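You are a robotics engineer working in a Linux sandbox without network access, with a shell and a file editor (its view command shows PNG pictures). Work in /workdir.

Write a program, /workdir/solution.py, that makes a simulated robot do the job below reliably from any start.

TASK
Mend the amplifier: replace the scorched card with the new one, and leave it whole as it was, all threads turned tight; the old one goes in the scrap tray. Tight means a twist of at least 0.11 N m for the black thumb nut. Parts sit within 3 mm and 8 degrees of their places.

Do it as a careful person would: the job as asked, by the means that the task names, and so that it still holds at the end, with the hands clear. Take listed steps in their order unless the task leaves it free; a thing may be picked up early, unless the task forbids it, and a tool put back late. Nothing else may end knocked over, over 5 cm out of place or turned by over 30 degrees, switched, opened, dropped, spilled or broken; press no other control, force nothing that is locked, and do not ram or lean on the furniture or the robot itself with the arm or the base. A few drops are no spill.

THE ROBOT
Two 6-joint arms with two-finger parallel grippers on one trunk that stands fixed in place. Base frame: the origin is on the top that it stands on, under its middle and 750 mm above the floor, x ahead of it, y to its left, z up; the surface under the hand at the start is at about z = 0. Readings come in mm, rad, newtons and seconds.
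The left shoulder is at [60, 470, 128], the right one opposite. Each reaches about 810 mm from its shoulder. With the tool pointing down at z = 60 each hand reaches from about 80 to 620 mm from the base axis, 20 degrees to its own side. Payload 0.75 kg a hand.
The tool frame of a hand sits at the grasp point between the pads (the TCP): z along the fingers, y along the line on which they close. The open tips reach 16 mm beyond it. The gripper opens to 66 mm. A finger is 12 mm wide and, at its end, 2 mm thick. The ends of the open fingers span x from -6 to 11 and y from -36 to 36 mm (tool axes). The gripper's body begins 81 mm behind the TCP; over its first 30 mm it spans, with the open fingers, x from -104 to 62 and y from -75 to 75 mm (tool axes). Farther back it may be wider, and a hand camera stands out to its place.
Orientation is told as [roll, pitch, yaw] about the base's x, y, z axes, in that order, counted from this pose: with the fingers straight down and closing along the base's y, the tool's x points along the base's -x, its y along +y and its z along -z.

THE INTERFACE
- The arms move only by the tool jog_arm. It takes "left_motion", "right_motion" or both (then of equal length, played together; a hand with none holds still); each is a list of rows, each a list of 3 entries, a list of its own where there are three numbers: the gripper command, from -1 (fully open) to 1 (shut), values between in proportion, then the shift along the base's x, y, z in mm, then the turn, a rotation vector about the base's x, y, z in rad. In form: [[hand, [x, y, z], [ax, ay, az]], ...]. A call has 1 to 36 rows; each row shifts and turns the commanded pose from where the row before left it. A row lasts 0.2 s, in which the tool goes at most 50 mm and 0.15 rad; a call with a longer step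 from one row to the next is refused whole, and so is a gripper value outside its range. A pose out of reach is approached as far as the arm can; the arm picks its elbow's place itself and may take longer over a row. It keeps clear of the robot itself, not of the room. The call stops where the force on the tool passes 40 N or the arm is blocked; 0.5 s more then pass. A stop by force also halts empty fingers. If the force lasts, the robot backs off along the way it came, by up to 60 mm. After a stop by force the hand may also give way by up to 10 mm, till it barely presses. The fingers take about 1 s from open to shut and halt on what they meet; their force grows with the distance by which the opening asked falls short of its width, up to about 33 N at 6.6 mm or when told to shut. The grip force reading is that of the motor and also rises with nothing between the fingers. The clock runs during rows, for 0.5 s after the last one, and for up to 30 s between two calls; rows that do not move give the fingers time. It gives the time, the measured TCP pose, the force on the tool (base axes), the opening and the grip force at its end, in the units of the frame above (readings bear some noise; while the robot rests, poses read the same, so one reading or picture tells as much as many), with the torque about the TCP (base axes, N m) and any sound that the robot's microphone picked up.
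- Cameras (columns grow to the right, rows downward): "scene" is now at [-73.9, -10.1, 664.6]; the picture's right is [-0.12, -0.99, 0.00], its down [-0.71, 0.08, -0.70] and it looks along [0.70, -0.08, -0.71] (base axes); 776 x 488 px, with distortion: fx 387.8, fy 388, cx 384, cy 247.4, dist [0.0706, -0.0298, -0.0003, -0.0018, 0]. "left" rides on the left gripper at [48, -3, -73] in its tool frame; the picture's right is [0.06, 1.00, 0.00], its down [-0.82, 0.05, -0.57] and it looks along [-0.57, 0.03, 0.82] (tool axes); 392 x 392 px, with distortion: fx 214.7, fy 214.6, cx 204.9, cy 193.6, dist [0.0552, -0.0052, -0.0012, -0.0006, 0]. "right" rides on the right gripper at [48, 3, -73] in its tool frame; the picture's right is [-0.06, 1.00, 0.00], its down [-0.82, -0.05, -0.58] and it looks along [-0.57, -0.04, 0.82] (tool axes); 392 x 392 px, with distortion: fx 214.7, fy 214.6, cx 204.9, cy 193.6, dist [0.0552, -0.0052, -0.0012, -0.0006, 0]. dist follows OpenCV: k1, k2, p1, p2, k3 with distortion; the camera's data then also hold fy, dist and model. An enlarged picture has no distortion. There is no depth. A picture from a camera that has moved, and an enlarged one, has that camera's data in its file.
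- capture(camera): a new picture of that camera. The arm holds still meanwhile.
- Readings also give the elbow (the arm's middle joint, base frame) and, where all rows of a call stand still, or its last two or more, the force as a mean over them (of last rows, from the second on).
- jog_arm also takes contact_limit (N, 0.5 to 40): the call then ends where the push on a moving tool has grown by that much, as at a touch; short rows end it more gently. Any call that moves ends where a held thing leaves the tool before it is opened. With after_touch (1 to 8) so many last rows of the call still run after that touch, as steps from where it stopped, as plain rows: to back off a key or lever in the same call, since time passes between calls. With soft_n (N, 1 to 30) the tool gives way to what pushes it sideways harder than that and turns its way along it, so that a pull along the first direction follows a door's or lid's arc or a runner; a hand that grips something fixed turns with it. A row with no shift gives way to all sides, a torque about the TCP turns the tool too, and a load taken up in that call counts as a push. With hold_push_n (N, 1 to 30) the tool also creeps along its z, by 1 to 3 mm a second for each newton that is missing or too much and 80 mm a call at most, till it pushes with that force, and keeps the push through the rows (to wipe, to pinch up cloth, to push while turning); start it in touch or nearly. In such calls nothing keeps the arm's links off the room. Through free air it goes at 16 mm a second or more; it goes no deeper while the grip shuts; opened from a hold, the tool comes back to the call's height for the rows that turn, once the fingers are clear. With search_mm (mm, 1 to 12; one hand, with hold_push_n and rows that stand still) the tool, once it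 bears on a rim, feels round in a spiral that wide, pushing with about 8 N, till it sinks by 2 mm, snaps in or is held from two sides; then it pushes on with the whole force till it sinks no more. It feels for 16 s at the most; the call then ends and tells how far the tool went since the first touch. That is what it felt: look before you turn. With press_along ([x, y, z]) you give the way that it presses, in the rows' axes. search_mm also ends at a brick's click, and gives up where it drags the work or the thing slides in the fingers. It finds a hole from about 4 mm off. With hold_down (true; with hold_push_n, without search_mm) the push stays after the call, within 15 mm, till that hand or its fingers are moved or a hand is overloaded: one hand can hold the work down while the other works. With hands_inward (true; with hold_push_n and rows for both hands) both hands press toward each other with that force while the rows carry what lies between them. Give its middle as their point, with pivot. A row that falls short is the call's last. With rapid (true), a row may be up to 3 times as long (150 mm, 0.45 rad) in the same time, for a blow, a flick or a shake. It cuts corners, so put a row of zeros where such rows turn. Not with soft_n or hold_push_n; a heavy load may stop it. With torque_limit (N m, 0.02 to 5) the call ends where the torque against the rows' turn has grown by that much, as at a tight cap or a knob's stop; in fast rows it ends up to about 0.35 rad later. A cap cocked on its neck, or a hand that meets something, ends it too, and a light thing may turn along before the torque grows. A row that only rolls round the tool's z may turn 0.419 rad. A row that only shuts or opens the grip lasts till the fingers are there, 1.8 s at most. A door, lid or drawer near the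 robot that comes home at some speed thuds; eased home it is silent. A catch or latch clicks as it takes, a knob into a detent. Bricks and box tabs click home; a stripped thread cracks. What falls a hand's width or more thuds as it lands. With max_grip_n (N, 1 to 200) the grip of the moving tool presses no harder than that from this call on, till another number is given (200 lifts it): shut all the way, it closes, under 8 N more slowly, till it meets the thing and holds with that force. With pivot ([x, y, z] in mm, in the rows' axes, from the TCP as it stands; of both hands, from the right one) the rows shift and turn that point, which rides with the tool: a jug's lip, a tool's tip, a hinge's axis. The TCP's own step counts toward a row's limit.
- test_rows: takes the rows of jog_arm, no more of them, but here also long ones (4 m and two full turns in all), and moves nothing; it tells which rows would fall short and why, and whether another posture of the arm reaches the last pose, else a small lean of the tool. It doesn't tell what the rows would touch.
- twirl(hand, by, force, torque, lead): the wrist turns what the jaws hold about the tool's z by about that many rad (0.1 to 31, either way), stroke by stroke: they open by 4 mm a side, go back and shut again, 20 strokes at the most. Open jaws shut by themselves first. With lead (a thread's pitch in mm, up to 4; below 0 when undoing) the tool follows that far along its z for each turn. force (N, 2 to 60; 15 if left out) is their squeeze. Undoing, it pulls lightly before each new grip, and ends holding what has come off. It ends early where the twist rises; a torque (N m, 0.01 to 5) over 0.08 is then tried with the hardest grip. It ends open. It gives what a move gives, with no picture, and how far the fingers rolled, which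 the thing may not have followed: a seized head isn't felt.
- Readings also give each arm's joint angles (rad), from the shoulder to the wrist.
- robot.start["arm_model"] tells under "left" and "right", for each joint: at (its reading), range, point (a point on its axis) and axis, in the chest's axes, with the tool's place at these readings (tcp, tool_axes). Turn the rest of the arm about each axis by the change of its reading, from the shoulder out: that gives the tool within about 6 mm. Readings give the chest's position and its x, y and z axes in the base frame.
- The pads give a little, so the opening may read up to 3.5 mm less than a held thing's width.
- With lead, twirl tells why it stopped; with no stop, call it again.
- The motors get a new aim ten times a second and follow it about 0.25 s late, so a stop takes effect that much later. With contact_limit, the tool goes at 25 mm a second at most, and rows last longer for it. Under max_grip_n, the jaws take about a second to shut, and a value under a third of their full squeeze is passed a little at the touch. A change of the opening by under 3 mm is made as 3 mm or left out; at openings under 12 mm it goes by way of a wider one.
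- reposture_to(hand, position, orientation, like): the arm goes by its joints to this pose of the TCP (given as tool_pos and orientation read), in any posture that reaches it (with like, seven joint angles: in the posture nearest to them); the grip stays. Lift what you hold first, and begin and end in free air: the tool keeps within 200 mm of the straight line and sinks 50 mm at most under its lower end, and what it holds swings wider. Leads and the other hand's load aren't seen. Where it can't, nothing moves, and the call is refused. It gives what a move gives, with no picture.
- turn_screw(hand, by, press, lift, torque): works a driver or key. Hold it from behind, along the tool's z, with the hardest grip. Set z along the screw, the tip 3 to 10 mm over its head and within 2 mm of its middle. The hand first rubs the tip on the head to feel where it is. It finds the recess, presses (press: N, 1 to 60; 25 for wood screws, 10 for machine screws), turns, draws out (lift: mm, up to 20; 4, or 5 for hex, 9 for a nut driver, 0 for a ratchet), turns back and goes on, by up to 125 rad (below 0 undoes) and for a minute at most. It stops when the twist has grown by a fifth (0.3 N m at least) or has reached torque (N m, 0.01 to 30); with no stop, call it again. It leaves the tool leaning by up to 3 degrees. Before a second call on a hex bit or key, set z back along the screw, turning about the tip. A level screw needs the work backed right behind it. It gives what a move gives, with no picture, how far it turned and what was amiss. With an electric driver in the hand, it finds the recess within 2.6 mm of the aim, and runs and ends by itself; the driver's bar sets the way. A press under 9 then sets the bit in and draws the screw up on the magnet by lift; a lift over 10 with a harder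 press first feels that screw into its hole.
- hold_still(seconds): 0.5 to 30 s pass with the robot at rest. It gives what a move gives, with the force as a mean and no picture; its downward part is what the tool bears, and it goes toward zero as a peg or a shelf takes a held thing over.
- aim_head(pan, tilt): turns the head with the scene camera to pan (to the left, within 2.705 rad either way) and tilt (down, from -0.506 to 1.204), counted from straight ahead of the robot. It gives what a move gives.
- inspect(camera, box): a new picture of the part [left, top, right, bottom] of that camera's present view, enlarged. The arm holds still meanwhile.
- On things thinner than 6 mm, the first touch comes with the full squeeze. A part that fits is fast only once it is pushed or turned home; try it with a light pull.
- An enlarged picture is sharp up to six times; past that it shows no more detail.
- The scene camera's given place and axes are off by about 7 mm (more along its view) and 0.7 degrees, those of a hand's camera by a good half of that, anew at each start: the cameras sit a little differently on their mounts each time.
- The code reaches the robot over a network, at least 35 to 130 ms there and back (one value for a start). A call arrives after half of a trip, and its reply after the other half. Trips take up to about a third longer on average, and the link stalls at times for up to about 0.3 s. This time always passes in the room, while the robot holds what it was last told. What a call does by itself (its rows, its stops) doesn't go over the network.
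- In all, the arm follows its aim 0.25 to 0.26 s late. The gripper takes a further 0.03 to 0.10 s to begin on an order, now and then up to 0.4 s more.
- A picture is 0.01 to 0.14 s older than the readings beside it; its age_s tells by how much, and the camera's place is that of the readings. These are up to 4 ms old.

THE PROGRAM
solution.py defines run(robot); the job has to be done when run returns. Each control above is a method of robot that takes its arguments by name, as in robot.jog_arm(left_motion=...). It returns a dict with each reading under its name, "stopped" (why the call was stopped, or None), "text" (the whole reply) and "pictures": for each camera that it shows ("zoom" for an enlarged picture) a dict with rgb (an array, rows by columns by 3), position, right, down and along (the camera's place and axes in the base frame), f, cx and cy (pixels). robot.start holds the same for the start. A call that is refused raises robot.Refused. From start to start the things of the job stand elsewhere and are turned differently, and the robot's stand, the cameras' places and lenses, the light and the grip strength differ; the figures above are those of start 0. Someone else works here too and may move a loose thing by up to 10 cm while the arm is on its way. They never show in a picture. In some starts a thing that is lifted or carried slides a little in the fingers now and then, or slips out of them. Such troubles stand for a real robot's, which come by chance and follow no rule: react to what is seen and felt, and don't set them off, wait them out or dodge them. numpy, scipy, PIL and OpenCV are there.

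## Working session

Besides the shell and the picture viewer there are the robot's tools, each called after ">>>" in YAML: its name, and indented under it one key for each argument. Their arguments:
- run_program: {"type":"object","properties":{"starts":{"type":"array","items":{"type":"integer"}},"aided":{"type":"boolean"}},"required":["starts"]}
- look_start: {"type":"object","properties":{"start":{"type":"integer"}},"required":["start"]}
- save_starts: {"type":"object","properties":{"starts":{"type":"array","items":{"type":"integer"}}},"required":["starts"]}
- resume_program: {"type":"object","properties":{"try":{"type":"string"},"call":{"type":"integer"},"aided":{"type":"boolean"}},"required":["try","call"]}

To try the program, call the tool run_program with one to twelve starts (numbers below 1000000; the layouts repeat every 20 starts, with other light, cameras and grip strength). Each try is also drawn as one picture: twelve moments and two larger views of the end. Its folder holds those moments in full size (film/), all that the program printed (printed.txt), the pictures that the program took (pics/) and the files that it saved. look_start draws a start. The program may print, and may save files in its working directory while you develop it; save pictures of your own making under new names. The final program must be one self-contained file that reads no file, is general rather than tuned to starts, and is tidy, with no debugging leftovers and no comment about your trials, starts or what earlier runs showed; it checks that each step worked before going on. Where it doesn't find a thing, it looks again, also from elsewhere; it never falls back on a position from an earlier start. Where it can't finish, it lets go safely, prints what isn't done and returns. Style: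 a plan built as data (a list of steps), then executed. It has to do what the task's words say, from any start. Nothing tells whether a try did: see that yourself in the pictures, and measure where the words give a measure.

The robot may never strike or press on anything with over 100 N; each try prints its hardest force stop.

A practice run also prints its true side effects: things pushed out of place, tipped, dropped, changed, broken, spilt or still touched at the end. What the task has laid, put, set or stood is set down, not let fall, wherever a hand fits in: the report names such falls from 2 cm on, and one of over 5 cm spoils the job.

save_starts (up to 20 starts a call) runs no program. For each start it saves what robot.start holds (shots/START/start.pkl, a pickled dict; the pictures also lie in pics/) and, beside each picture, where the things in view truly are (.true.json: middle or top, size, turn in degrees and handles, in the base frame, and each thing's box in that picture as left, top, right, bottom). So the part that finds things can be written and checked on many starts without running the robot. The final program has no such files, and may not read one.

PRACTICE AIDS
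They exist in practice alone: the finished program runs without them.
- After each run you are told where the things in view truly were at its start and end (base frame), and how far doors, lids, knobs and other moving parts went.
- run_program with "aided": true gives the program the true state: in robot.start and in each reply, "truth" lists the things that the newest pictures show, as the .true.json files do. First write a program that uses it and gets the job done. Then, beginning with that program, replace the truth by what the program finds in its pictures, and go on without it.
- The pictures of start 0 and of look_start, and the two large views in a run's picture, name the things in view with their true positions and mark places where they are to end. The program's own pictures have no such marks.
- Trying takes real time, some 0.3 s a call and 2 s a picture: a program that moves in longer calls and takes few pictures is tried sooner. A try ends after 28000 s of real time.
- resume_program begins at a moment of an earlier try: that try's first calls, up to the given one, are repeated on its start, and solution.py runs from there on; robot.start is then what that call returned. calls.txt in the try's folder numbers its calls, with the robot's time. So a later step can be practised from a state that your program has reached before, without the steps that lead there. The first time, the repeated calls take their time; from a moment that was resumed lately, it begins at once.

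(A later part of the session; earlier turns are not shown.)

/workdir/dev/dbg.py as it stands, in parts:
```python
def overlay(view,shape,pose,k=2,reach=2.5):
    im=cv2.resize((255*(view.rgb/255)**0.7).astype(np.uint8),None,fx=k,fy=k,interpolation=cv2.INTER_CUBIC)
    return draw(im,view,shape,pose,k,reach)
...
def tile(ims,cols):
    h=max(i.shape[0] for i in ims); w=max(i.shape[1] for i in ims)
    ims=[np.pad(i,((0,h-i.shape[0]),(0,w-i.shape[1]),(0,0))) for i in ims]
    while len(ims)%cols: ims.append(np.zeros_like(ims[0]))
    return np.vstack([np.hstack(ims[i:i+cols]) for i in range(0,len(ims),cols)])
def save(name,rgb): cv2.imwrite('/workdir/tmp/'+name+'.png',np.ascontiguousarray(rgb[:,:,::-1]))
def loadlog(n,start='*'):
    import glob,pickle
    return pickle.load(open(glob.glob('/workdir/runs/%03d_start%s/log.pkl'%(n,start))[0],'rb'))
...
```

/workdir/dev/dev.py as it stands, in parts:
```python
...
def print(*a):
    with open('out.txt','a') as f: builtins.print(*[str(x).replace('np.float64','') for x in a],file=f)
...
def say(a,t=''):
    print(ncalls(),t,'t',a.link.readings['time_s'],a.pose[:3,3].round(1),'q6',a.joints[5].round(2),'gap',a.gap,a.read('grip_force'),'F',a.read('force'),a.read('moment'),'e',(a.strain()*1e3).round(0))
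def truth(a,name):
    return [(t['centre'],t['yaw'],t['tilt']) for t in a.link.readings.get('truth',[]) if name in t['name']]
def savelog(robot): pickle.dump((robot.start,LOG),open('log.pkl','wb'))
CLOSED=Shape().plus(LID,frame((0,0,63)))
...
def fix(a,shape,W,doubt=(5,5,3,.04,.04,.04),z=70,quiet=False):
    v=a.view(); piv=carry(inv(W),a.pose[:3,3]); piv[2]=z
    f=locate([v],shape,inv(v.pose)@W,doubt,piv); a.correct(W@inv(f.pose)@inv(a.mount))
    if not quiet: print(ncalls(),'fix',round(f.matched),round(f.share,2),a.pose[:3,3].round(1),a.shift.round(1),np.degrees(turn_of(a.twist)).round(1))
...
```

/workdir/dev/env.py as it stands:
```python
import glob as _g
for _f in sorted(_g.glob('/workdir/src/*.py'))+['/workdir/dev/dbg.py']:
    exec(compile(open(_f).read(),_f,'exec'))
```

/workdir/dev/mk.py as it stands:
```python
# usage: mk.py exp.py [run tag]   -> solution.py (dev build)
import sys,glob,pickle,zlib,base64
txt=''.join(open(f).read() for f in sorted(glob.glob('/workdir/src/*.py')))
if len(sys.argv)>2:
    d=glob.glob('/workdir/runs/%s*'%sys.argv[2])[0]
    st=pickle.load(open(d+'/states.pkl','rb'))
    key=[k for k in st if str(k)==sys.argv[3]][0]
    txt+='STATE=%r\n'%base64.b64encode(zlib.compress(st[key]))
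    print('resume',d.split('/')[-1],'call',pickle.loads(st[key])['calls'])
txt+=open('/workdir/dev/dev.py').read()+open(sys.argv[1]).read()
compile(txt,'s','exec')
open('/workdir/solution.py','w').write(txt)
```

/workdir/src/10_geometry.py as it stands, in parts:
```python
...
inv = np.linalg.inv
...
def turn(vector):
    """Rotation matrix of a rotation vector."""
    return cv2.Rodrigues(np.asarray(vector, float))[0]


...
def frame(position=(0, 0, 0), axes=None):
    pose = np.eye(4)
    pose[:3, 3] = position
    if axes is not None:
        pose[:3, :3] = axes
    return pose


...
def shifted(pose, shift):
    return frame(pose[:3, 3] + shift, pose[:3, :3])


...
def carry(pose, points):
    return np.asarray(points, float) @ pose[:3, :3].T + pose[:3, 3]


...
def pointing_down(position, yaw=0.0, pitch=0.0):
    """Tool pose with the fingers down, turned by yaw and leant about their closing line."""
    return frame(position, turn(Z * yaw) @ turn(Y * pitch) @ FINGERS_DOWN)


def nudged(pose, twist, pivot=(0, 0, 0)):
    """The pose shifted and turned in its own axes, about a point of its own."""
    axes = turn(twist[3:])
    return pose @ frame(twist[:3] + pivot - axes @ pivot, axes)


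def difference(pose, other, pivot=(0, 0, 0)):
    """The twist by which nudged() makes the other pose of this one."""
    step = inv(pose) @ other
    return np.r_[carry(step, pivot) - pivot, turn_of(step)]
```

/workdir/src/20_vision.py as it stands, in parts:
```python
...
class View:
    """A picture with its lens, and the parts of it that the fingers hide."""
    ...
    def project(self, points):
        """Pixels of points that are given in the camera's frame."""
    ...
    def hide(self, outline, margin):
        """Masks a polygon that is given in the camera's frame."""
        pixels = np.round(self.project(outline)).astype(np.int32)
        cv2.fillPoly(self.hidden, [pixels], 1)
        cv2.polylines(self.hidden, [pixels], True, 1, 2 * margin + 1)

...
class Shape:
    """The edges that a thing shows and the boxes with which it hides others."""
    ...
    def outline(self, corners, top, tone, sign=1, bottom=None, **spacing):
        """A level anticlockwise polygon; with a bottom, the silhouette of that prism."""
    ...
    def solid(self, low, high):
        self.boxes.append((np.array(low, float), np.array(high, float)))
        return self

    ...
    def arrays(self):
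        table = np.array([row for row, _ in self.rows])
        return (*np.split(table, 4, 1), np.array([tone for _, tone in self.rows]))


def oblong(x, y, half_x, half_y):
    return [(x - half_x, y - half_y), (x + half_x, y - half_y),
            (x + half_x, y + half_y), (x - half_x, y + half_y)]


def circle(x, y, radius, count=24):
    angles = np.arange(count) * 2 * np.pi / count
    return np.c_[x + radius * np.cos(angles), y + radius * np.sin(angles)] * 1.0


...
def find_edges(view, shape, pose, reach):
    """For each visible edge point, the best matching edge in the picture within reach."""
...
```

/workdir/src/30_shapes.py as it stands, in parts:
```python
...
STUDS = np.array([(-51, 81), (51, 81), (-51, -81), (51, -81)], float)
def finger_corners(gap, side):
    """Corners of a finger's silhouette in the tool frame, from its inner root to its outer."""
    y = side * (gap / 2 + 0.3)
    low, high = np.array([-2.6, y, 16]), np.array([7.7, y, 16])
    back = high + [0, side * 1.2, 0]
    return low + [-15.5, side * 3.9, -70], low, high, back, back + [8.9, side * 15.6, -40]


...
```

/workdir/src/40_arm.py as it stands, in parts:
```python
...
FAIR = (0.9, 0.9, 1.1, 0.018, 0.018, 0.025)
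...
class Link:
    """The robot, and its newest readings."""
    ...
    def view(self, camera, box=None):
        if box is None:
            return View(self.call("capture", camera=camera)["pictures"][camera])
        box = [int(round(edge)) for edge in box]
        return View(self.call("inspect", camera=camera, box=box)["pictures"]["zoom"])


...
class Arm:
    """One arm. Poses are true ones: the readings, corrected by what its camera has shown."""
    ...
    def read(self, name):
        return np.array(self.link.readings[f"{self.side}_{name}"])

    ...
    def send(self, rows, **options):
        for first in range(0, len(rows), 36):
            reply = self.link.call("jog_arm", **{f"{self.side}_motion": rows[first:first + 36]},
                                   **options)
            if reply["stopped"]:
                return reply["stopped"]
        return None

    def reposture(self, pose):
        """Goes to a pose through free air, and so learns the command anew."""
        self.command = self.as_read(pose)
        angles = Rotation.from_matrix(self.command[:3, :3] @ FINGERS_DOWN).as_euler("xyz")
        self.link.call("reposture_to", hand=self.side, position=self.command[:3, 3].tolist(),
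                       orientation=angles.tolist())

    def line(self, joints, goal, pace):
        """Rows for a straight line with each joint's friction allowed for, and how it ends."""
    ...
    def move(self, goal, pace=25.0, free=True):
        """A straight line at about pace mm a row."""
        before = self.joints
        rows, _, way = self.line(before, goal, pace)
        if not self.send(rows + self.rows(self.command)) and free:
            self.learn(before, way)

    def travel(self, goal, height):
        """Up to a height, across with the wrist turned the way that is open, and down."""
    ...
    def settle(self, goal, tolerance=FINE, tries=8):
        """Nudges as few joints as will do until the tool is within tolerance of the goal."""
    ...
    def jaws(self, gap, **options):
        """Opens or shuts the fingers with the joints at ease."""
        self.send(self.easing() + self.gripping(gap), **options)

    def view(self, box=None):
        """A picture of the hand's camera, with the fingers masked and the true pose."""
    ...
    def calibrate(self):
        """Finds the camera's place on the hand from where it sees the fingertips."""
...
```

View /workdir/tmp/a.png

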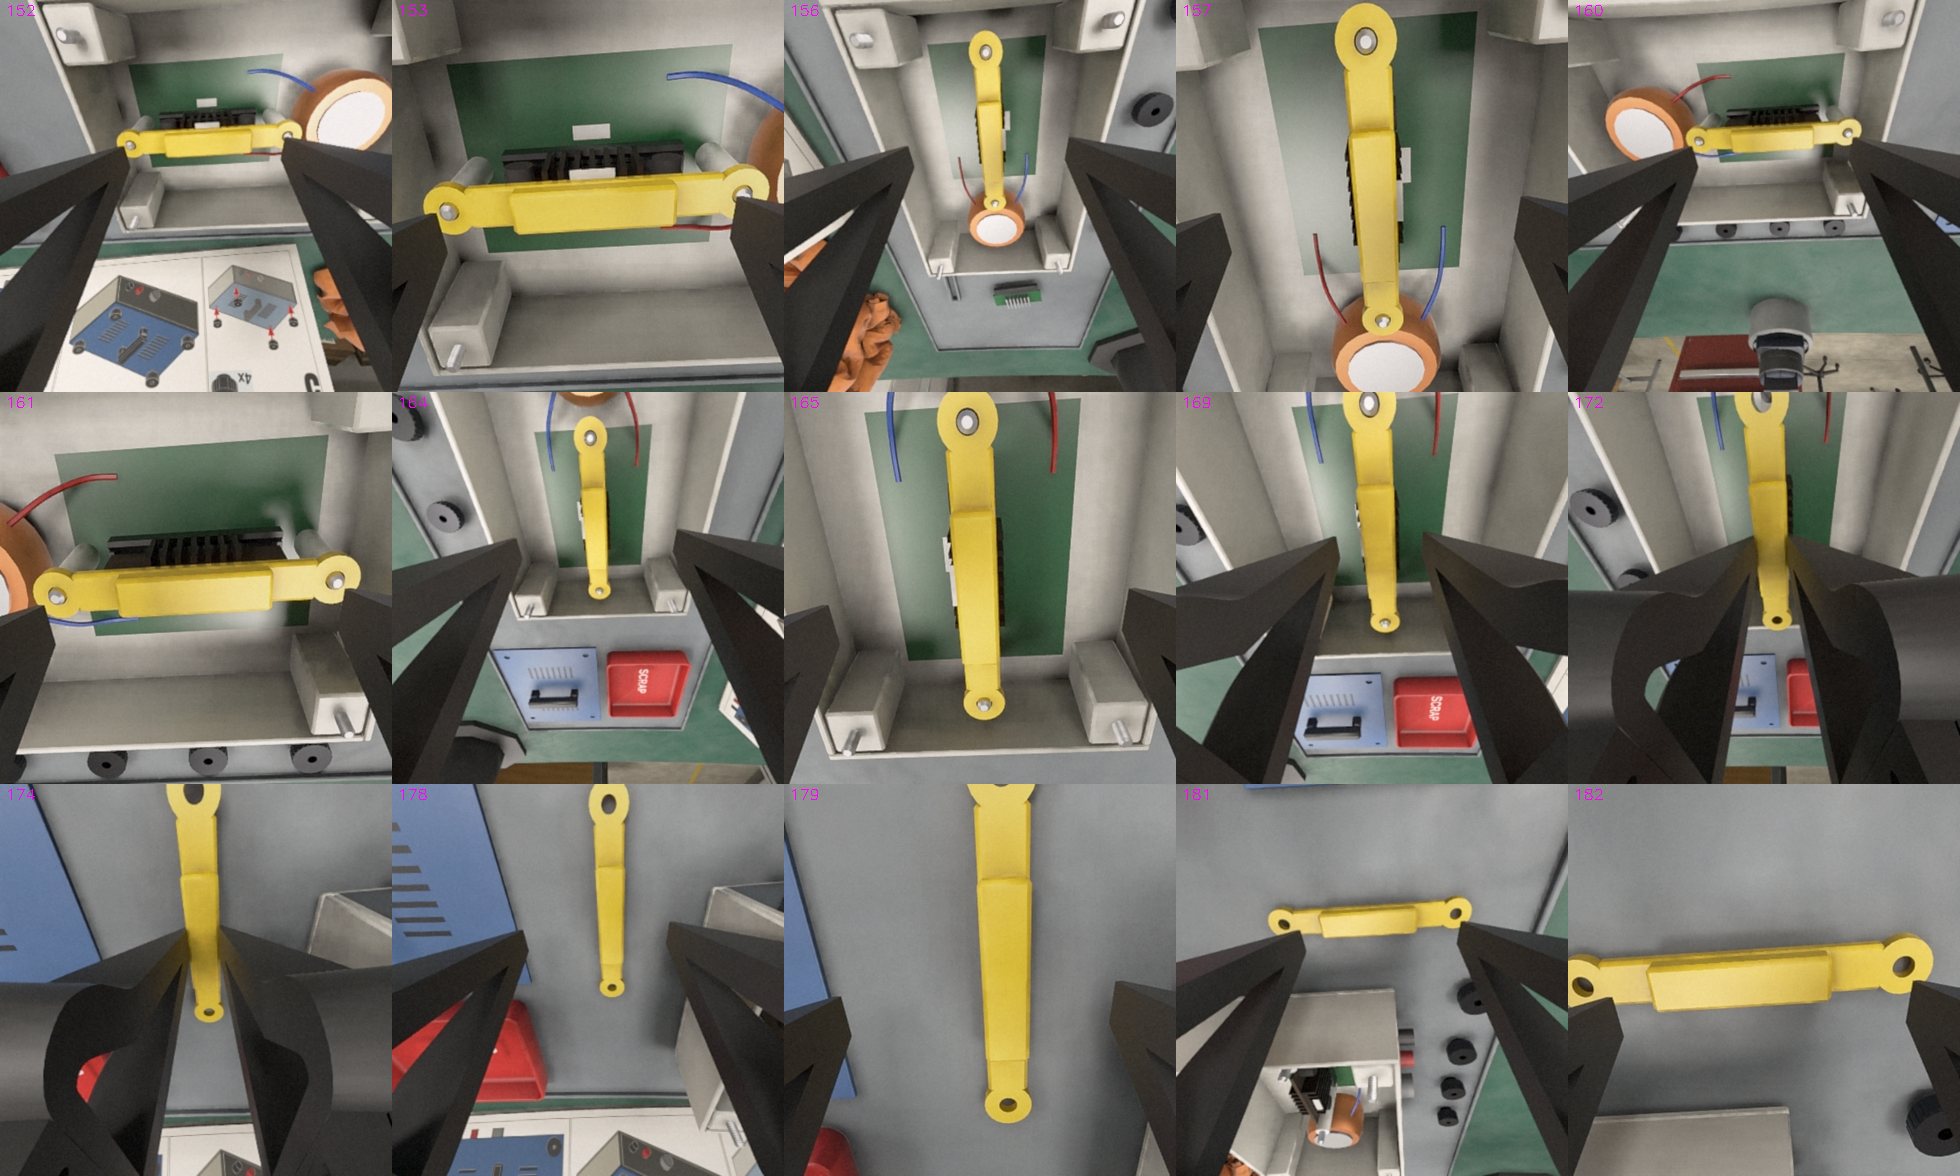

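View /workdir/tmp/b.png

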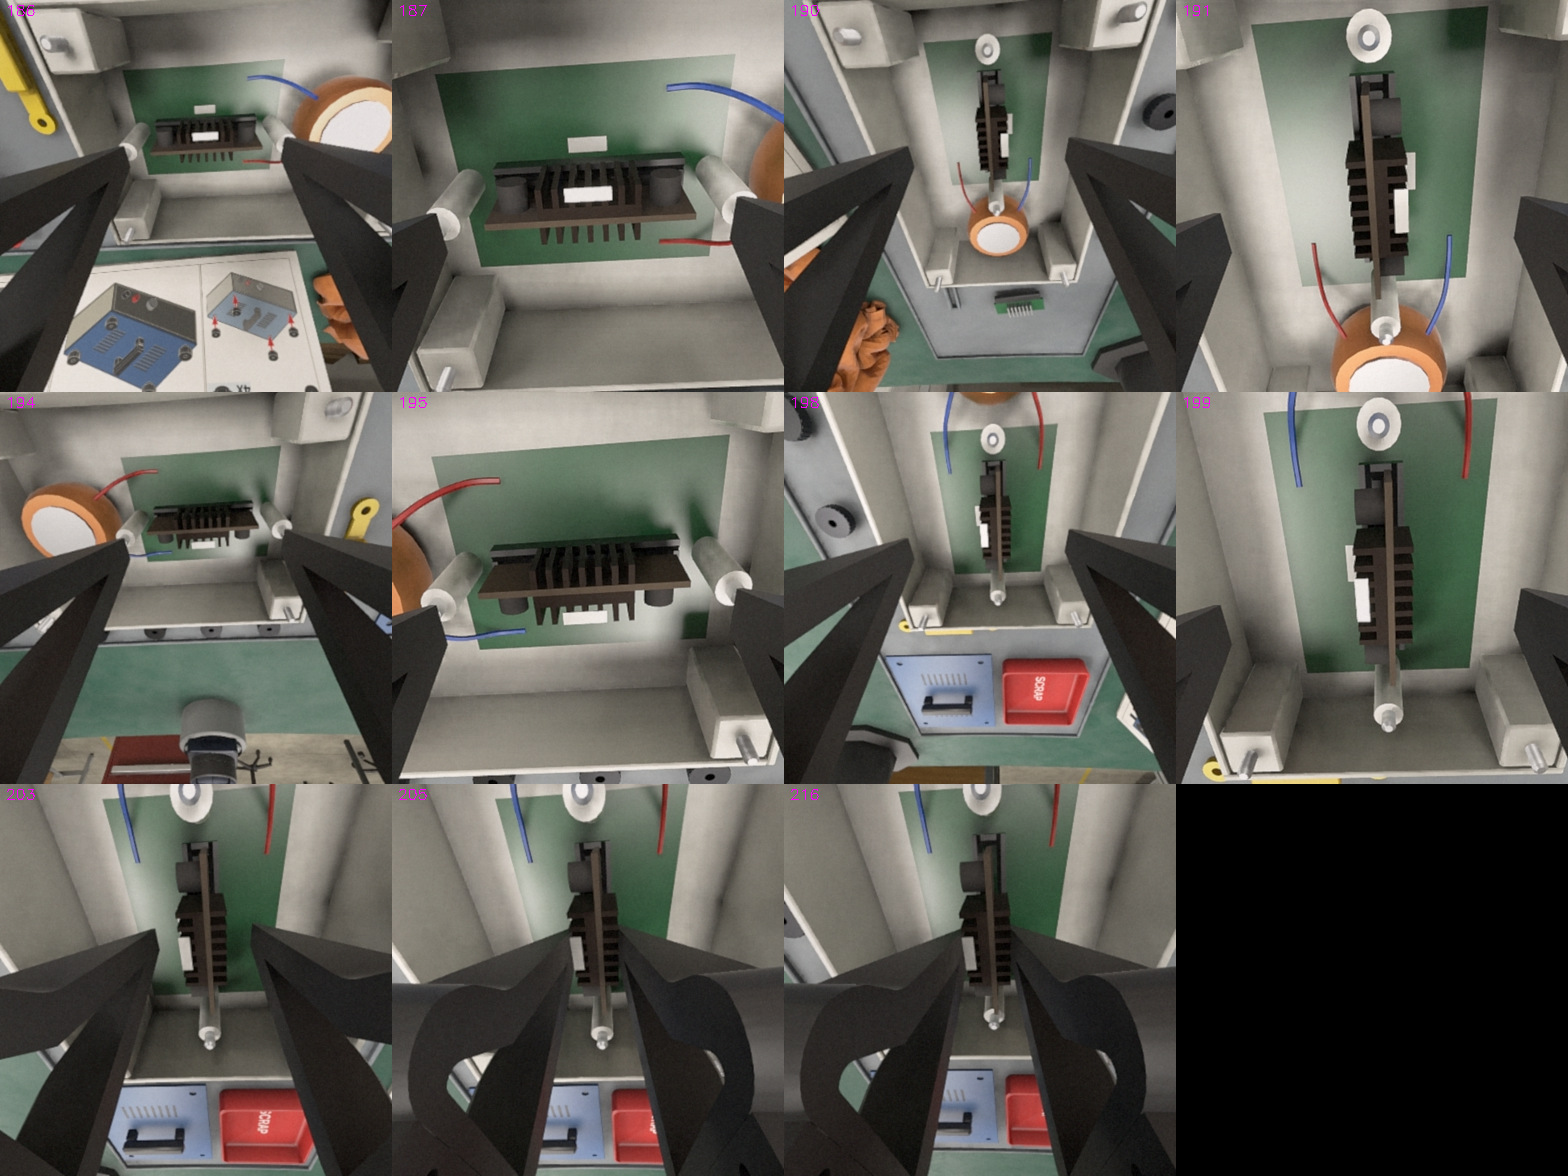

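```bash
cd /workdir
cat >> dev/dbg.py <<'EOF'
def logview(LOG,n):
    row=[r for r in LOG if r[0]==n][0]; r=row[3]; v=View(list(r['pictures'].values())[0])
    if 'cam' in r:
        v.pose=r['cam']; v.mount=r['mount']; v.gap=r['gap']
        for side in (-1, 1):
            c=finger_corners(r['gap'],side); v.hide(carry(inv(r['mount']),[*c,c[-1]+side*90*Y,c[0]+side*90*Y]),round(v.focal[0]/90))
    return v
def rect(v,pose,x0,x1,y0,y1,z,s=5,step=10,g=.8):
    """pose: thing in camera frame. picture: +x up, +y left"""
    Xs,Ys=np.meshgrid(np.arange(x1,x0,-1/s),np.arange(y1,y0,-1/s),indexing='ij')
    uv=v.project(carry(pose,np.dstack([Xs,Ys,np.full(Xs.shape,z)]))).astype(np.float32)
    im=cv2.remap((255*(v.rgb/255)**g).astype(np.uint8),uv[...,0],uv[...,1],cv2.INTER_CUBIC)
    for x in range(int(np.ceil(x0/step))*step,int(x1)+1,step):
        r=int(round((x1-x)*s)); cv2.putText(im,str(x),(2,r+4),0,0.35,(255,0,255),1)
        for y in range(int(np.ceil(y0/step))*step,int(y1)+1,step): cv2.drawMarker(im,(int(round((y1-y)*s)),r),(255,0,255),cv2.MARKER_CROSS,3)
    for y in range(int(np.ceil(y0/step))*step,int(y1)+1,step): cv2.putText(im,str(y),(int(round((y1-y)*s))-10,10),0,0.35,(255,0,255),1)
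    return im
EOF
cat > tmp/t.py <<'EOF'
exec(open('/workdir/dev/env.py').read())
st,LOG=loadlog(14,5)
W=frame((340,20,0))
ims=[]
for n in (186,190,194,198):
    v=logview(LOG,n); ims.append(rect(v,inv(v.pose)@W,-75,75,-105,105,63,4.4))
save('a',tile(ims,2))
EOF
python3 tmp/t.py
```

```text
(no output)
```

View /workdir/tmp/a.png

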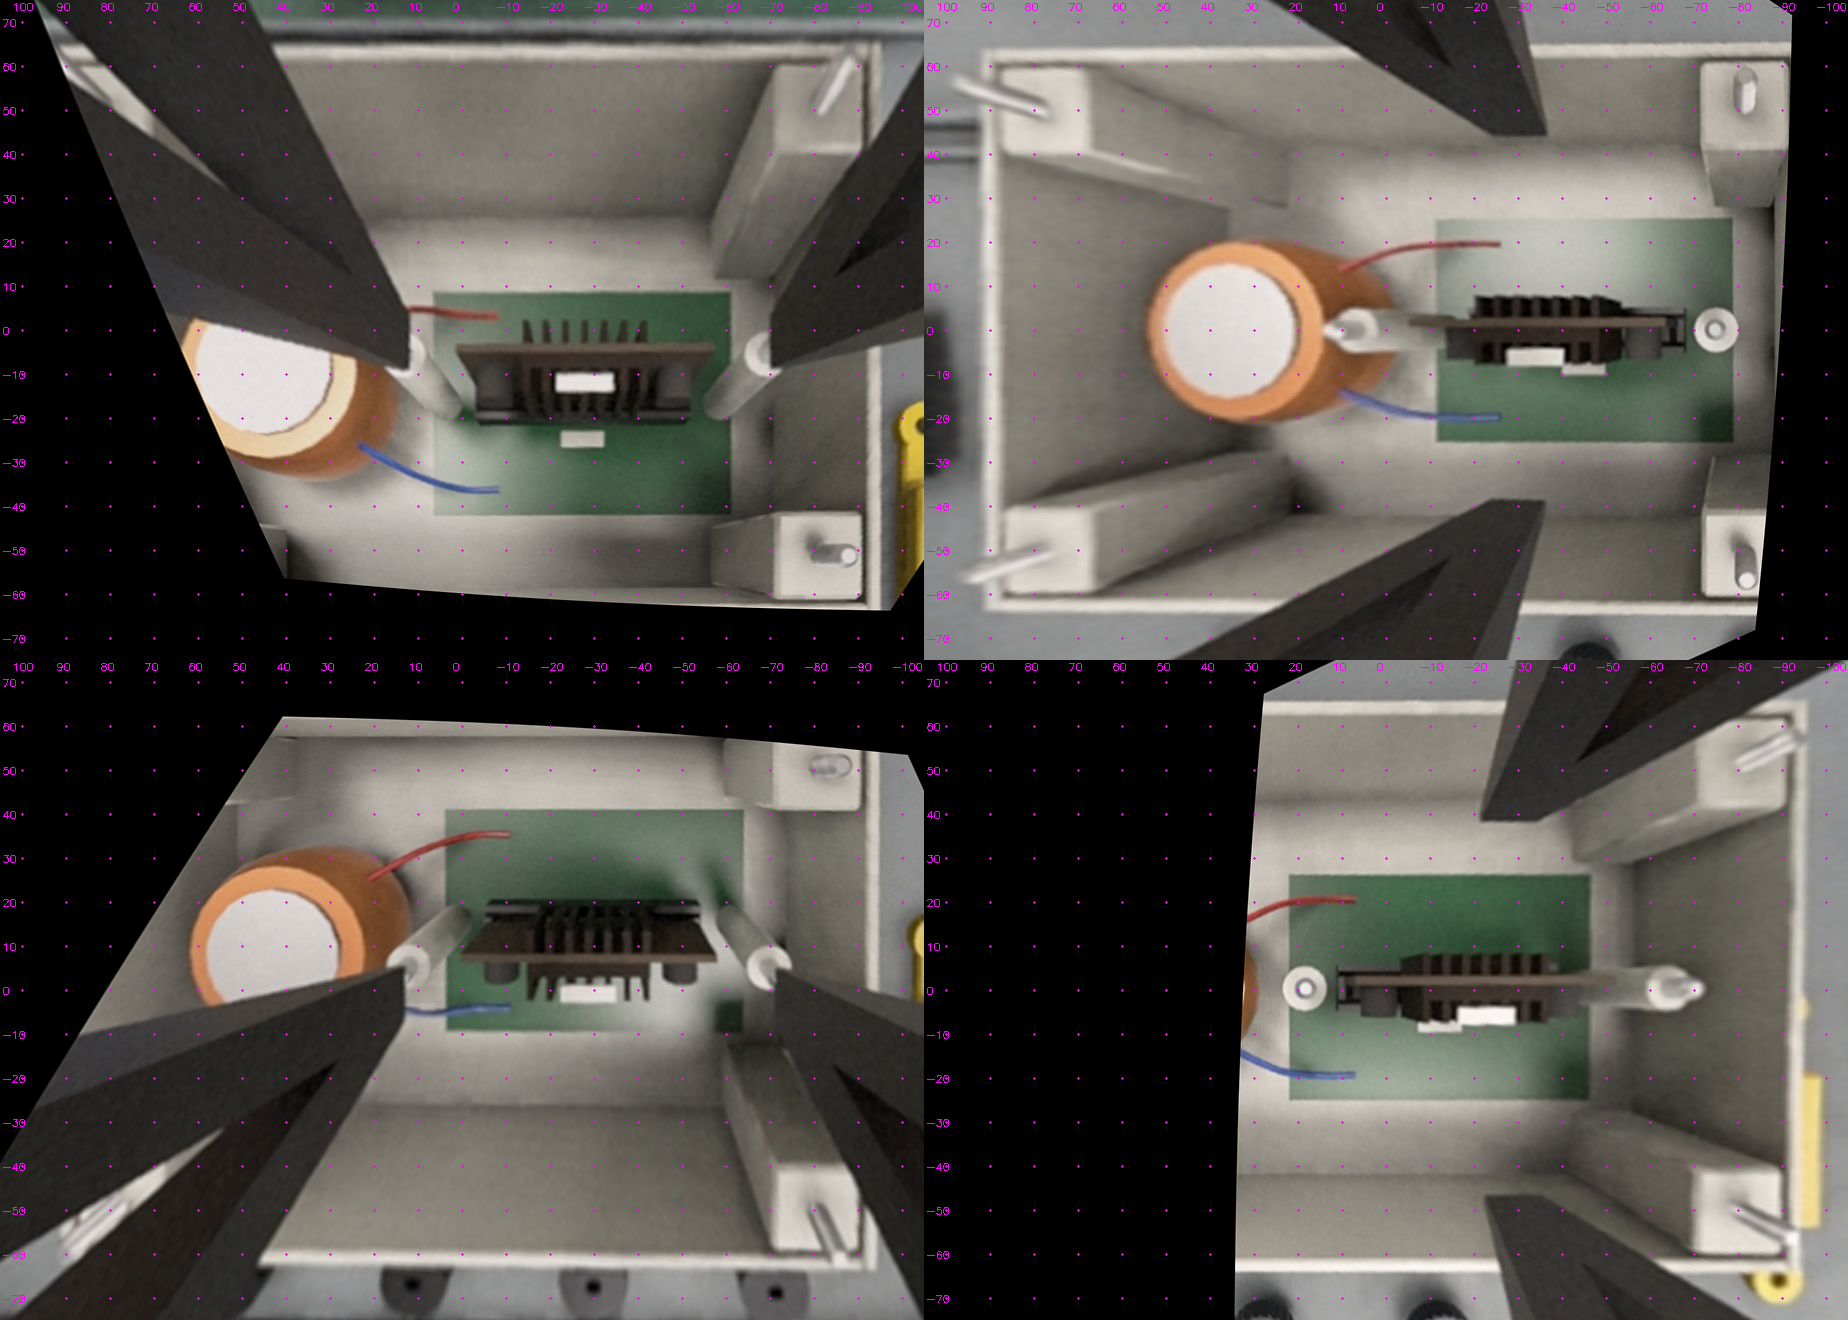

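```bash
cd /workdir; cat >> dev/dbg.py <<'EOF'
def bundle(groups,poses,fn,params,free,reaches=(6,5,4,3,3,2.5),doubt=(3,3,3,.03,.03,.03),pivot=(0,0,40),pd=3.):
    """groups: list of lists of views sharing a camera pose; poses: thing in camera frame"""
    params=dict(params); p0=dict(params); poses=[p.copy() for p in poses]; e0=[p.copy() for p in poses]; pivot=np.array(pivot,float); n=len(free)
    for reach in reaches:
        sh=fn(**params); P0=sh.arrays[0]
        dP=[]
        for k in free:
            q=dict(params); q[k]+=1e-3; Pk=fn(**q).arrays[0]
            dP.append((Pk-P0)/1e-3 if Pk.shape==P0.shape else -(fn(**dict(params,**{k:params[k]-1e-3})).arrays[0]-P0)/1e-3)
        dP=np.array(dP).reshape(n,len(P0),3); key={tuple(np.round(p,6)):i for i,p in enumerate(P0)}
        N=n+6*len(poses); H=np.zeros((N,N)); g=np.zeros(N); tot=vis=0
        for i,(vs,pose) in enumerate(zip(groups,poses)):
            sl=slice(n+6*i,n+6*i+6); S=np.diag(1/np.square(doubt)); H[sl,sl]+=S; g[sl]-=S@difference(e0[i],pose,pivot)
            for v in vs:
                gr=np.sqrt(v.focal[0]/215); P,tg,nr,tr=find_edges(v,sh,pose,reach*gr)
                if not len(P): continue
                idx=[key[tuple(np.round(p,6))] for p in P]; loc=carry(pose,P); uv=v.project(loc); miss=np.sum((tg-uv)*nr,1)
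                s=np.stack([np.sum((v.project(loc+.01*ax)-uv)*nr,1) for ax in pose[:3,:3].T],1)*100
                Jm=np.zeros((len(P),N)); Jm[:,sl]=np.c_[s,np.cross(P-pivot,s)]; Jm[:,:n]=np.einsum('kij,ij->ik',dP[:,idx],s)
                w=tr/(1+(miss/(.3*reach*gr))**2)**2; tot+=w.sum(); vis+=len(P); w=w/(.7*gr)**2
                H+=Jm.T@(Jm*w[:,None]); g+=Jm.T@(w*miss)
        H[:n,:n]+=np.eye(n)/pd**2; g[:n]-=np.array([params[k]-p0[k] for k in free])/pd**2
        d=np.linalg.solve(H,g)
        for k,x in zip(free,d): params[k]+=x
        poses=[nudged(p,d[n+6*i:n+6*i+6],pivot) for i,p in enumerate(poses)]
    sd=np.sqrt(np.diag(inv(H)))
    print('share %.2f'%(tot/vis),'  '.join('%s=%.2f(%.2f)'%(k,params[k],s) for k,s in zip(free,sd)))
    return params,poses
EOF
cat > tmp/case.py <<'EOF'
def case(wall=2.5,bx=38,by=50,bc=-28,bz=9,mx0=-16,mx1=-10,my=7,tx=0,ty=52,tr=18,tz=45,tR=24,blk=10,kz=62.5,pr=5,py=46,pz=51,pc=-28,card=True):
    s=Shape().outline(oblong(0,0,65,95),63,'light',1,trim=3,step=4)
    s.outline(oblong(0,0,65-wall,95-wall),63,'light',-1,trim=3,step=4)
    s.outline(oblong(0,bc,bx,by),bz,'green',1,trim=2)
    s.outline(oblong((mx0+mx1)/2,bc,(mx1-mx0)/2,my),bz,'light',1,step=1.5)
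    s.outline(circle(tx,ty,tr,36),tz,'blue',1)
    for y in(-1,1): s.outline(circle(0,pc+y*py,pr,16),pz,'light',1)
    for x,y in STUDS:
        sx,sy=np.sign(x),np.sign(y)
        s.line((x-sx*blk,y-8,kz),(x-sx*blk,y+8,kz),sx*X,'light'); s.line((x-8,y-sy*blk,kz),(x+8,y-sy*blk,kz),sy*Y,'light')
        s.solid((x-9.5,y-9.5,5),(x+9.5,y+9.5,62))
    s.solid((-16,36,5),(16,70,44))
    for y in(-1,1): s.solid((-4,-28+y*46-4,5),(4,-28+y*46+4,50))
    if card: s.solid((-8,-46,12),(8,-10,50)); s.solid((-1,-61,12),(3,5,50))
    return s
import inspect
def defaults(fn): return {k:v.default for k,v in inspect.signature(fn).parameters.items()}
EOF
cat > tmp/t.py <<'EOF'
exec(open('/workdir/dev/env.py').read()); exec(open('tmp/case.py').read())
st,LOG=loadlog(14,5)
W=frame((340,20,0))
G=[[logview(LOG,n),logview(LOG,n+1)] for n in (186,190,194,198)]
poses=[inv(g[0].pose)@W for g in G]
P=defaults(case)
P,poses=bundle(G,poses,case,P,'bx by bc bz tr ty tz pr py pz pc mx0 mx1 my'.split(),(12,10,8,6,6,5))
P,poses=bundle(G,poses,case,P,'wall blk kz bx by bc bz tr ty tz pr py pz pc mx0 mx1 my'.split())
for g,p in zip(G,poses): print(difference(inv(g[0].pose)@W,p,(0,0,40)))
save('a',tile([overlay(g[k],case(**P),p,1.25) for k in(0,1) for g,p in zip(G,poses)],4))
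pickle.dump((P,poses),open('tmp/case.pkl','wb'))
EOF
sed -i '1i import pickle' dev/dbg.py; python3 tmp/t.py
```

```text
share 0.76 bx=37.53(0.04)  by=50.07(0.05)  bc=-27.94(0.05)  bz=12.36(0.13)  tr=18.29(0.06)  ty=58.19(0.30)  tz=43.79(0.34)  pr=5.66(0.03)  py=46.10(0.06)  pz=51.05(0.14)  pc=-27.96(0.06)  mx0=-14.70(0.06)  mx1=-9.23(0.09)  my=7.19(0.07)
share 0.67 wall=2.88(0.04)  blk=9.97(0.08)  kz=62.42(0.16)  bx=37.43(0.05)  by=49.94(0.07)  bc=-27.98(0.06)  bz=12.51(0.17)  tr=18.25(0.07)  ty=58.04(0.33)  tz=43.67(0.38)  pr=5.65(0.03)  py=45.99(0.08)  pz=50.99(0.18)  pc=-27.99(0.06)  mx0=-14.67(0.06)  mx1=-9.21(0.10)  my=7.20(0.08)
[-0.13 -0.14 -0.14 -0.   -0.    0.  ]
[ 0.09 -0.73 -0.86 -0.01 -0.    0.  ]
[ 0.26 -0.2  -1.31 -0.01 -0.01  0.  ]
[ 0.68  0.   -0.23 -0.   -0.01  0.  ]
```

View /workdir/tmp/a.png

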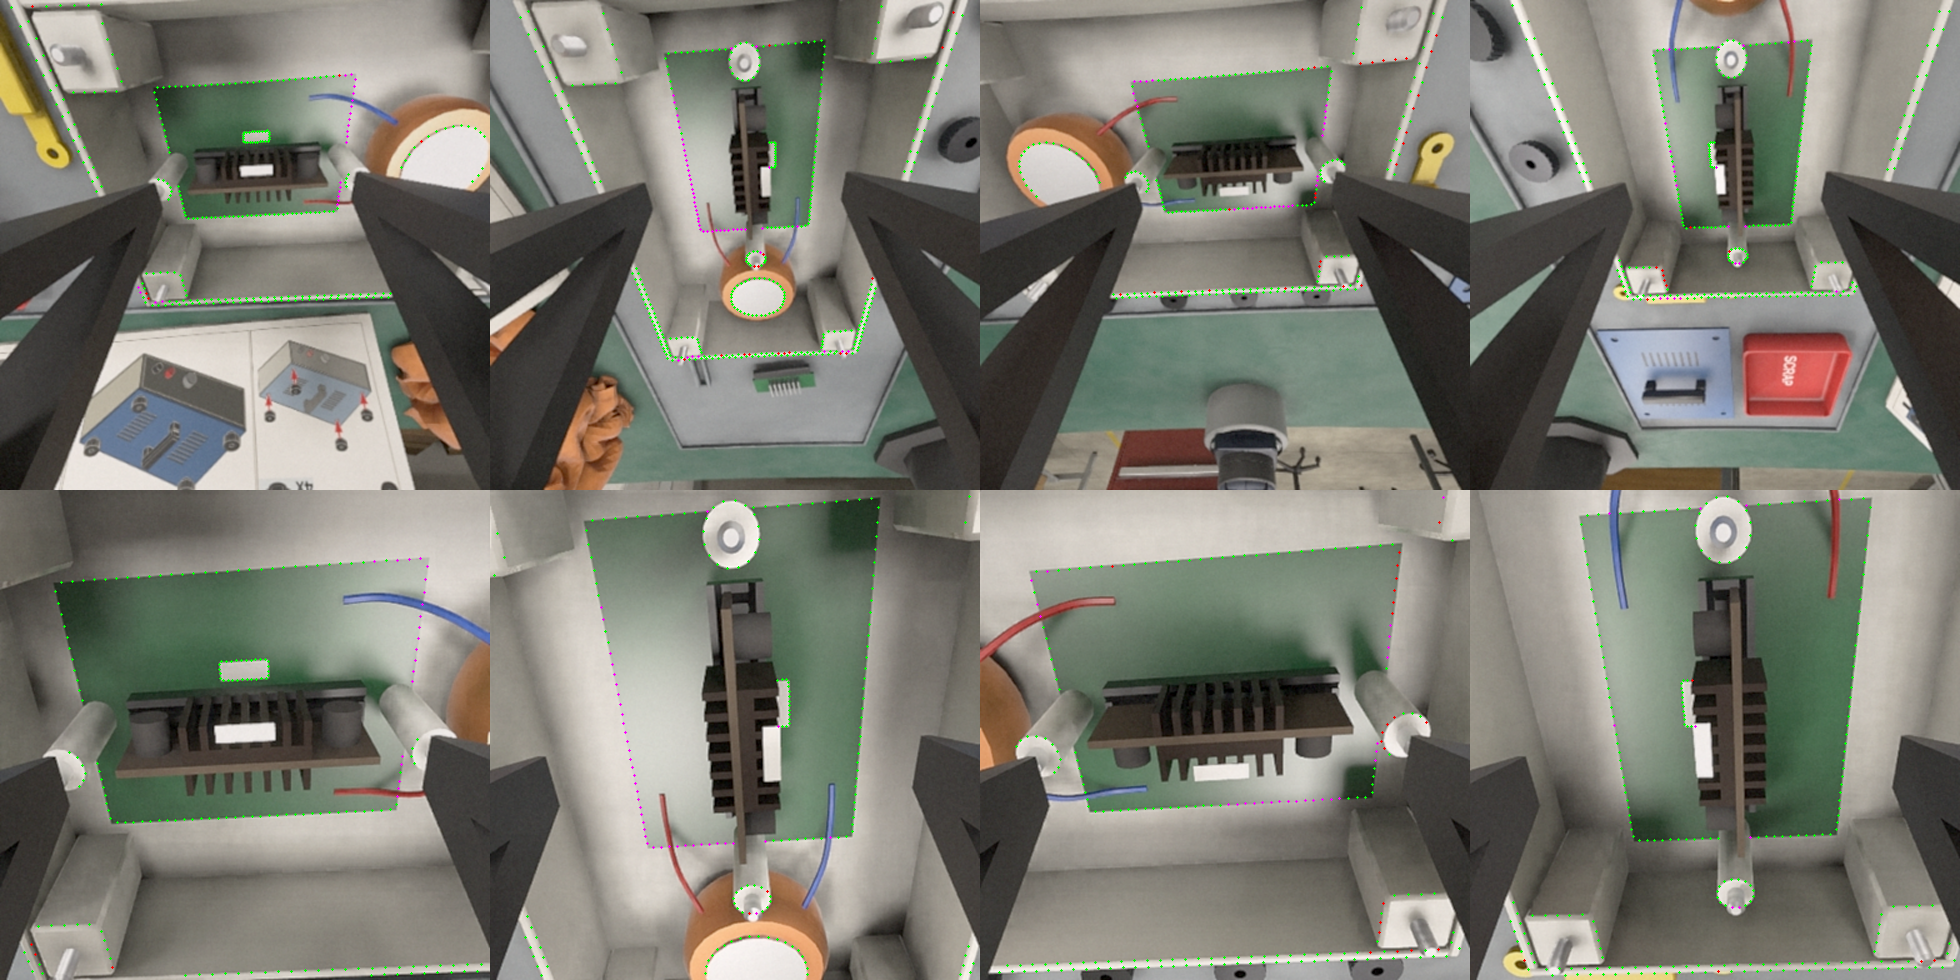

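```bash
cd /workdir
cat > dev/e11.py <<'EOF'
class J: pass
def run(robot):
    try:
        j=J(); j.link=L=Link(robot); j.left=a=Arm(L,'left'); j.right=B=Arm(L,'right')
        y0=[t for t in robot.start['truth'] if t['name']=='amplifier lid'][0]['centre'][1]
        c=[t for t in robot.start['truth'] if t['name']=='new card'][0]; C=np.array(c['centre']); print(c)
        j.W=W=frame((340,y0,0))
        B.reposture(pointing_down((240,y0-310,150)))
        a.reposture(pointing_down((230,y0+310,150))); a.calibrate(); a.grip=-1
        a.travel(pointing_down(carry(W,(0,90,130))),150); fix(a,CLOSED,W,(8,8,4,.04,.04,.05))
        for yaw in (0,np.pi/2,-np.pi/2,-np.pi):
            a.travel(pointing_down(C+[0,0,55]+turn(Z*yaw)@[-12,0,0],yaw),110 if yaw==0 else 69); a.view(); a.view((125,50,285,210))
        for yaw in (0,-np.pi/2):
            G=pointing_down(C+[0,0,22],yaw,-.6)@frame((-8,0,-22)); a.travel(G,100); a.view(); a.view((125,50,285,210))
        S=np.array([390,y0+200,8])
        for yaw in (0,-np.pi/2):
            a.travel(pointing_down(S+[0,0,48]+turn(Z*yaw)@[-12,0,0],yaw),100); a.view(); a.view((125,50,285,210))
        G=pointing_down(S+[0,0,40],0,-.5)@frame((-8,0,-10)); a.travel(G,100); a.view(); a.view((125,50,285,210))
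        a.jaws(36); a.travel(pointing_down(carry(W,(0,0,112))),130); fix(a,CLOSED,W)
        G=pointing_down(carry(W,(2.5,0,88))); a.move(G,pace=8); a.settle(G,FAIR); a.jaws(0); say(a,'handle')
        p=a.pose; jo=a.joints
        for dz in list(range(4,37,4))+list(range(32,-1,-4)):
            rows,jo,_=a.line(jo,shifted(p,Z*dz),5); a.send(rows); say(a,'pull %d'%dz); print(truth(a,'bench'))
    finally:
        savelog(robot)
EOF
python3 dev/mk.py dev/e11.py
```

```text
(no output)
```

>>> run_program:
  starts: [5]
  aided: true

```text
start 5: the program ran to its end; ended at 67 s after 60 calls; force stops 0; side effects: ps lid is still touched; picture: runs/015_start5/film.png
truly, at the start (base frame, mm): amplifier lid middle [340.0, 20.0, 76.0], turned -90.0 degrees; new card middle [315.0, 237.0, 14.0], turned -171.0 degrees; black thumb nut middle [289.0, 101.0, 73.0], turned -90.0 degrees; black thumb nut middle [391.0, 101.0, 73.0], turned -90.0 degrees; black thumb nut middle [289.0, -61.0, 73.0], turned -90.0 degrees; black thumb nut middle [391.0, -61.0, 73.0], turned -90.0 degrees; scrap top [390.0, -250.0, 9.0], turned -90.0 degrees; bench amplifier middle [335.0, 20.0, 40.0], turned -90.0 degrees; scrap tray middle [390.0, -250.0, 16.0], turned -90.0 degrees; repair tray middle [330.0, 20.0, 7.0], turned -90.0 degrees; amplifier leaflet middle [597.0, -117.0, 133.0], turned -86.0 degrees; team t-shirt middle [602.0, 262.0, 44.0], its own corners (two of the hem, then the upper outer ends) [[509.0, 255.0, 3.0], [612.0, 281.0, 2.0], [521.0, 138.0, 12.0], [534.0, 322.0, 1.0]], the middle of its top edge [711.0, 231.0, 4.0], 12% lying open
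truly, at the end (base frame, mm): amplifier lid middle [338.0, 23.0, 76.0], turned -90.0 degrees; new card middle [315.0, 237.0, 14.0], turned -171.0 degrees; black thumb nut middle [287.0, 104.0, 73.0], turned -90.0 degrees; black thumb nut middle [389.0, 104.0, 73.0], turned -90.0 degrees; black thumb nut middle [287.0, -58.0, 73.0], turned -90.0 degrees; black thumb nut middle [389.0, -58.0, 73.0], turned -90.0 degrees; scrap top [390.0, -250.0, 9.0], turned -90.0 degrees; bench amplifier middle [333.0, 23.0, 40.0], turned -90.0 degrees; repair tray middle [330.0, 20.0, 7.0], turned -90.0 degrees; scrap tray middle [390.0, -250.0, 16.0], turned -90.0 degrees; amplifier leaflet middle [597.0, -117.0, 133.0], turned -86.0 degrees; team t-shirt middle [602.0, 262.0, 44.0], its own corners (two of the hem, then the upper outer ends) [[509.0, 255.0, 3.0], [612.0, 281.0, 2.0], [521.0, 138.0, 12.0], [534.0, 322.0, 1.0]], the middle of its top edge [711.0, 231.0, 4.0], 12% lying open
```

```bash
cd /workdir; paste -d' ' <(grep pull runs/015_start5/out.txt | cut -c1-135) <(grep '^\[(' runs/015_start5/out.txt); cat > tmp/t.py <<'EOF'
exec(open('/workdir/dev/env.py').read())
st,LOG=loadlog(15,5)
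ims=[]
for n,c,kw,r,rd in LOG[4:]:
    if c in('inspect',):
        p=list(r['pictures'].values())[0]; im=(255*(p['rgb']/255)**.7).astype(np.uint8); im=cv2.resize(im,None,fx=1.6,fy=1.6,interpolation=cv2.INTER_CUBIC); cv2.putText(im,str(n),(5,15),0,.5,(255,0,255)); ims.append(im)
save('a',tile(ims,3))
EOF
python3 tmp/t.py
```

```text
43 pull 4 t 53.7 [342.   20.4  88.6] q6 -1.06 gap 13.5 32.8 F [-6.   7.3 -7.6] [-0.36 -0.14 -0.01] e [  1.  -2. -14.  -0.  15.  -1.] [([335.0, 20.0, 40.0], -90.0, 0)]
44 pull 8 t 54.5 [341.3  20.9  88.6] q6 -1.06 gap 13.5 32.9 F [ -5.1   8.6 -11.9] [-0.45 -0.18 -0.04] e [  0.  -5. -24.   0.  22.  -1.] [([334.0, 20.0, 40.0], -90.0, 0)]
45 pull 12 t 55.2 [340.3  22.2  88.7] q6 -1.06 gap 13.5 33.6 F [ -9.4  14.2 -15.4] [-0.43 -0.21 -0.08] e [ -0. -11. -25.  -0.  16.  -1. [([333.0, 22.0, 40.0], -90.0, 0)]
46 pull 16 t 56.0 [339.6  23.9  88.8] q6 -1.06 gap 13.5 33.1 F [ -9.5  17.3 -17.6] [-0.44 -0.19 -0.05] e [  0. -16. -29.   1.  13.  -1. [([332.0, 24.0, 40.0], -90.0, 0)]
47 pull 20 t 56.8 [338.7  25.3  89.1] q6 -1.06 gap 13.5 32.5 F [-11.4  20.  -20.3] [-0.43 -0.12 -0.07] e [  1. -22. -32.  -0.   7.  -2. [([331.0, 25.0, 40.0], -90.0, 0)]
48 pull 24 t 57.5 [337.4  26.7  89.9] q6 -1.06 gap 13.5 33.5 F [-12.7  20.9 -21.5] [-0.34 -0.15 -0.03] e [ -1. -23. -41.   1.   8.  -1. [([330.0, 27.0, 41.0], -90.0, 1)]
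49 pull 28 t 58.3 [338.1  25.9  93.9] q6 -1.06 gap 13.5 33.2 F [-11.8  18.5 -21.7] [-0.34 -0.09 -0.08] e [ -0. -25. -37.   1.   8.  -2. [([330.0, 26.0, 44.0], -90.0, 1)]
50 pull 32 t 59.1 [338.4  25.8  97.3] q6 -1.06 gap 13.5 33.1 F [-12.9  21.4 -21.5] [-0.34 -0.11 -0.06] e [  0. -26. -37.   1.   8.  -2. [([331.0, 26.0, 48.0], -90.0, 1)]
51 pull 36 t 59.9 [338.1  25.8 100. ] q6 -1.06 gap 13.5 33.6 F [-11.6  19.6 -23.9] [-0.33 -0.09 -0.07] e [ -0. -27. -40.   0.   9.  -1. [([330.0, 26.0, 51.0], -90.0, 1)]
52 pull 32 t 60.6 [339.3  23.9  97.5] q6 -1.06 gap 13.5 32.9 F [  2.2  -3.2 -14.4] [-0.08  0.05 -0.08] e [ -1. -27. -24.   1.   8.  -1. [([332.0, 24.0, 48.0], -90.0, 0)]
53 pull 28 t 61.4 [339.3  23.4  95.1] q6 -1.06 gap 13.5 33.0 F [  2.3  -2.  -15.3] [-0.12  0.04 -0.01] e [ -1. -28. -17.   1.   4.  -1. [([332.0, 24.0, 45.0], -90.0, 0)]
54 pull 24 t 62.1 [339.5  23.8  91.1] q6 -1.06 gap 13.5 33.4 F [  0.5  -2.6 -15.5] [-0.04  0.03 -0.03] e [  0. -26. -20.  -0.   7.  -2. [([332.0, 24.0, 42.0], -90.0, 0)]
55 pull 20 t 62.9 [339.8  23.3  89.4] q6 -1.06 gap 13.5 33.3 F [  1.9  -1.4 -11.7] [-0.14  0.15 -0.1 ] e [ -0. -26. -12.   2.   2.  -1. [([332.0, 23.0, 40.0], -90.0, 0)]
56 pull 16 t 63.7 [340.1  23.3  89.2] q6 -1.06 gap 13.5 33.1 F [ 6.5 -9.  -3.2] [ 0.13  0.13 -0.02] e [  0. -24.  -3.   1.  -8.  -2.] [([333.0, 23.0, 40.0], -90.0, 0)]
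57 pull 12 t 64.5 [340.1  23.3  89.2] q6 -1.06 gap 13.5 32.7 F [ 5.8 -9.2 -2.4] [ 0.11  0.11 -0.05] e [  0. -16.  -4.   1.  -8.  -1.] [([333.0, 23.0, 40.0], -90.0, 0)]
58 pull 8 t 65.2 [340.1  23.3  89.1] q6 -1.06 gap 13.5 32.7 F [ 5.1 -7.9  2.6] [ 0.25  0.22 -0.03] e [  0. -14.   6.   1. -20.  -1.] [([333.0, 23.0, 40.0], -90.0, 0)]
59 pull 4 t 66.0 [340.1  23.3  89.1] q6 -1.06 gap 13.5 32.7 F [ 4.4 -8.7  5.9] [ 0.34  0.24 -0.03] e [  0.  -9.  11.   2. -25.  -1.] [([333.0, 23.0, 40.0], -90.0, 0)]
60 pull 0 t 66.8 [340.1  23.3  89.1] q6 -1.06 gap 13.5 33.4 F [ 3.6 -5.4  9.8] [ 0.38  0.3  -0.06] e [  0.  -4.  15.   2. -31.  -1.] [([333.0, 23.0, 40.0], -90.0, 0)]
```

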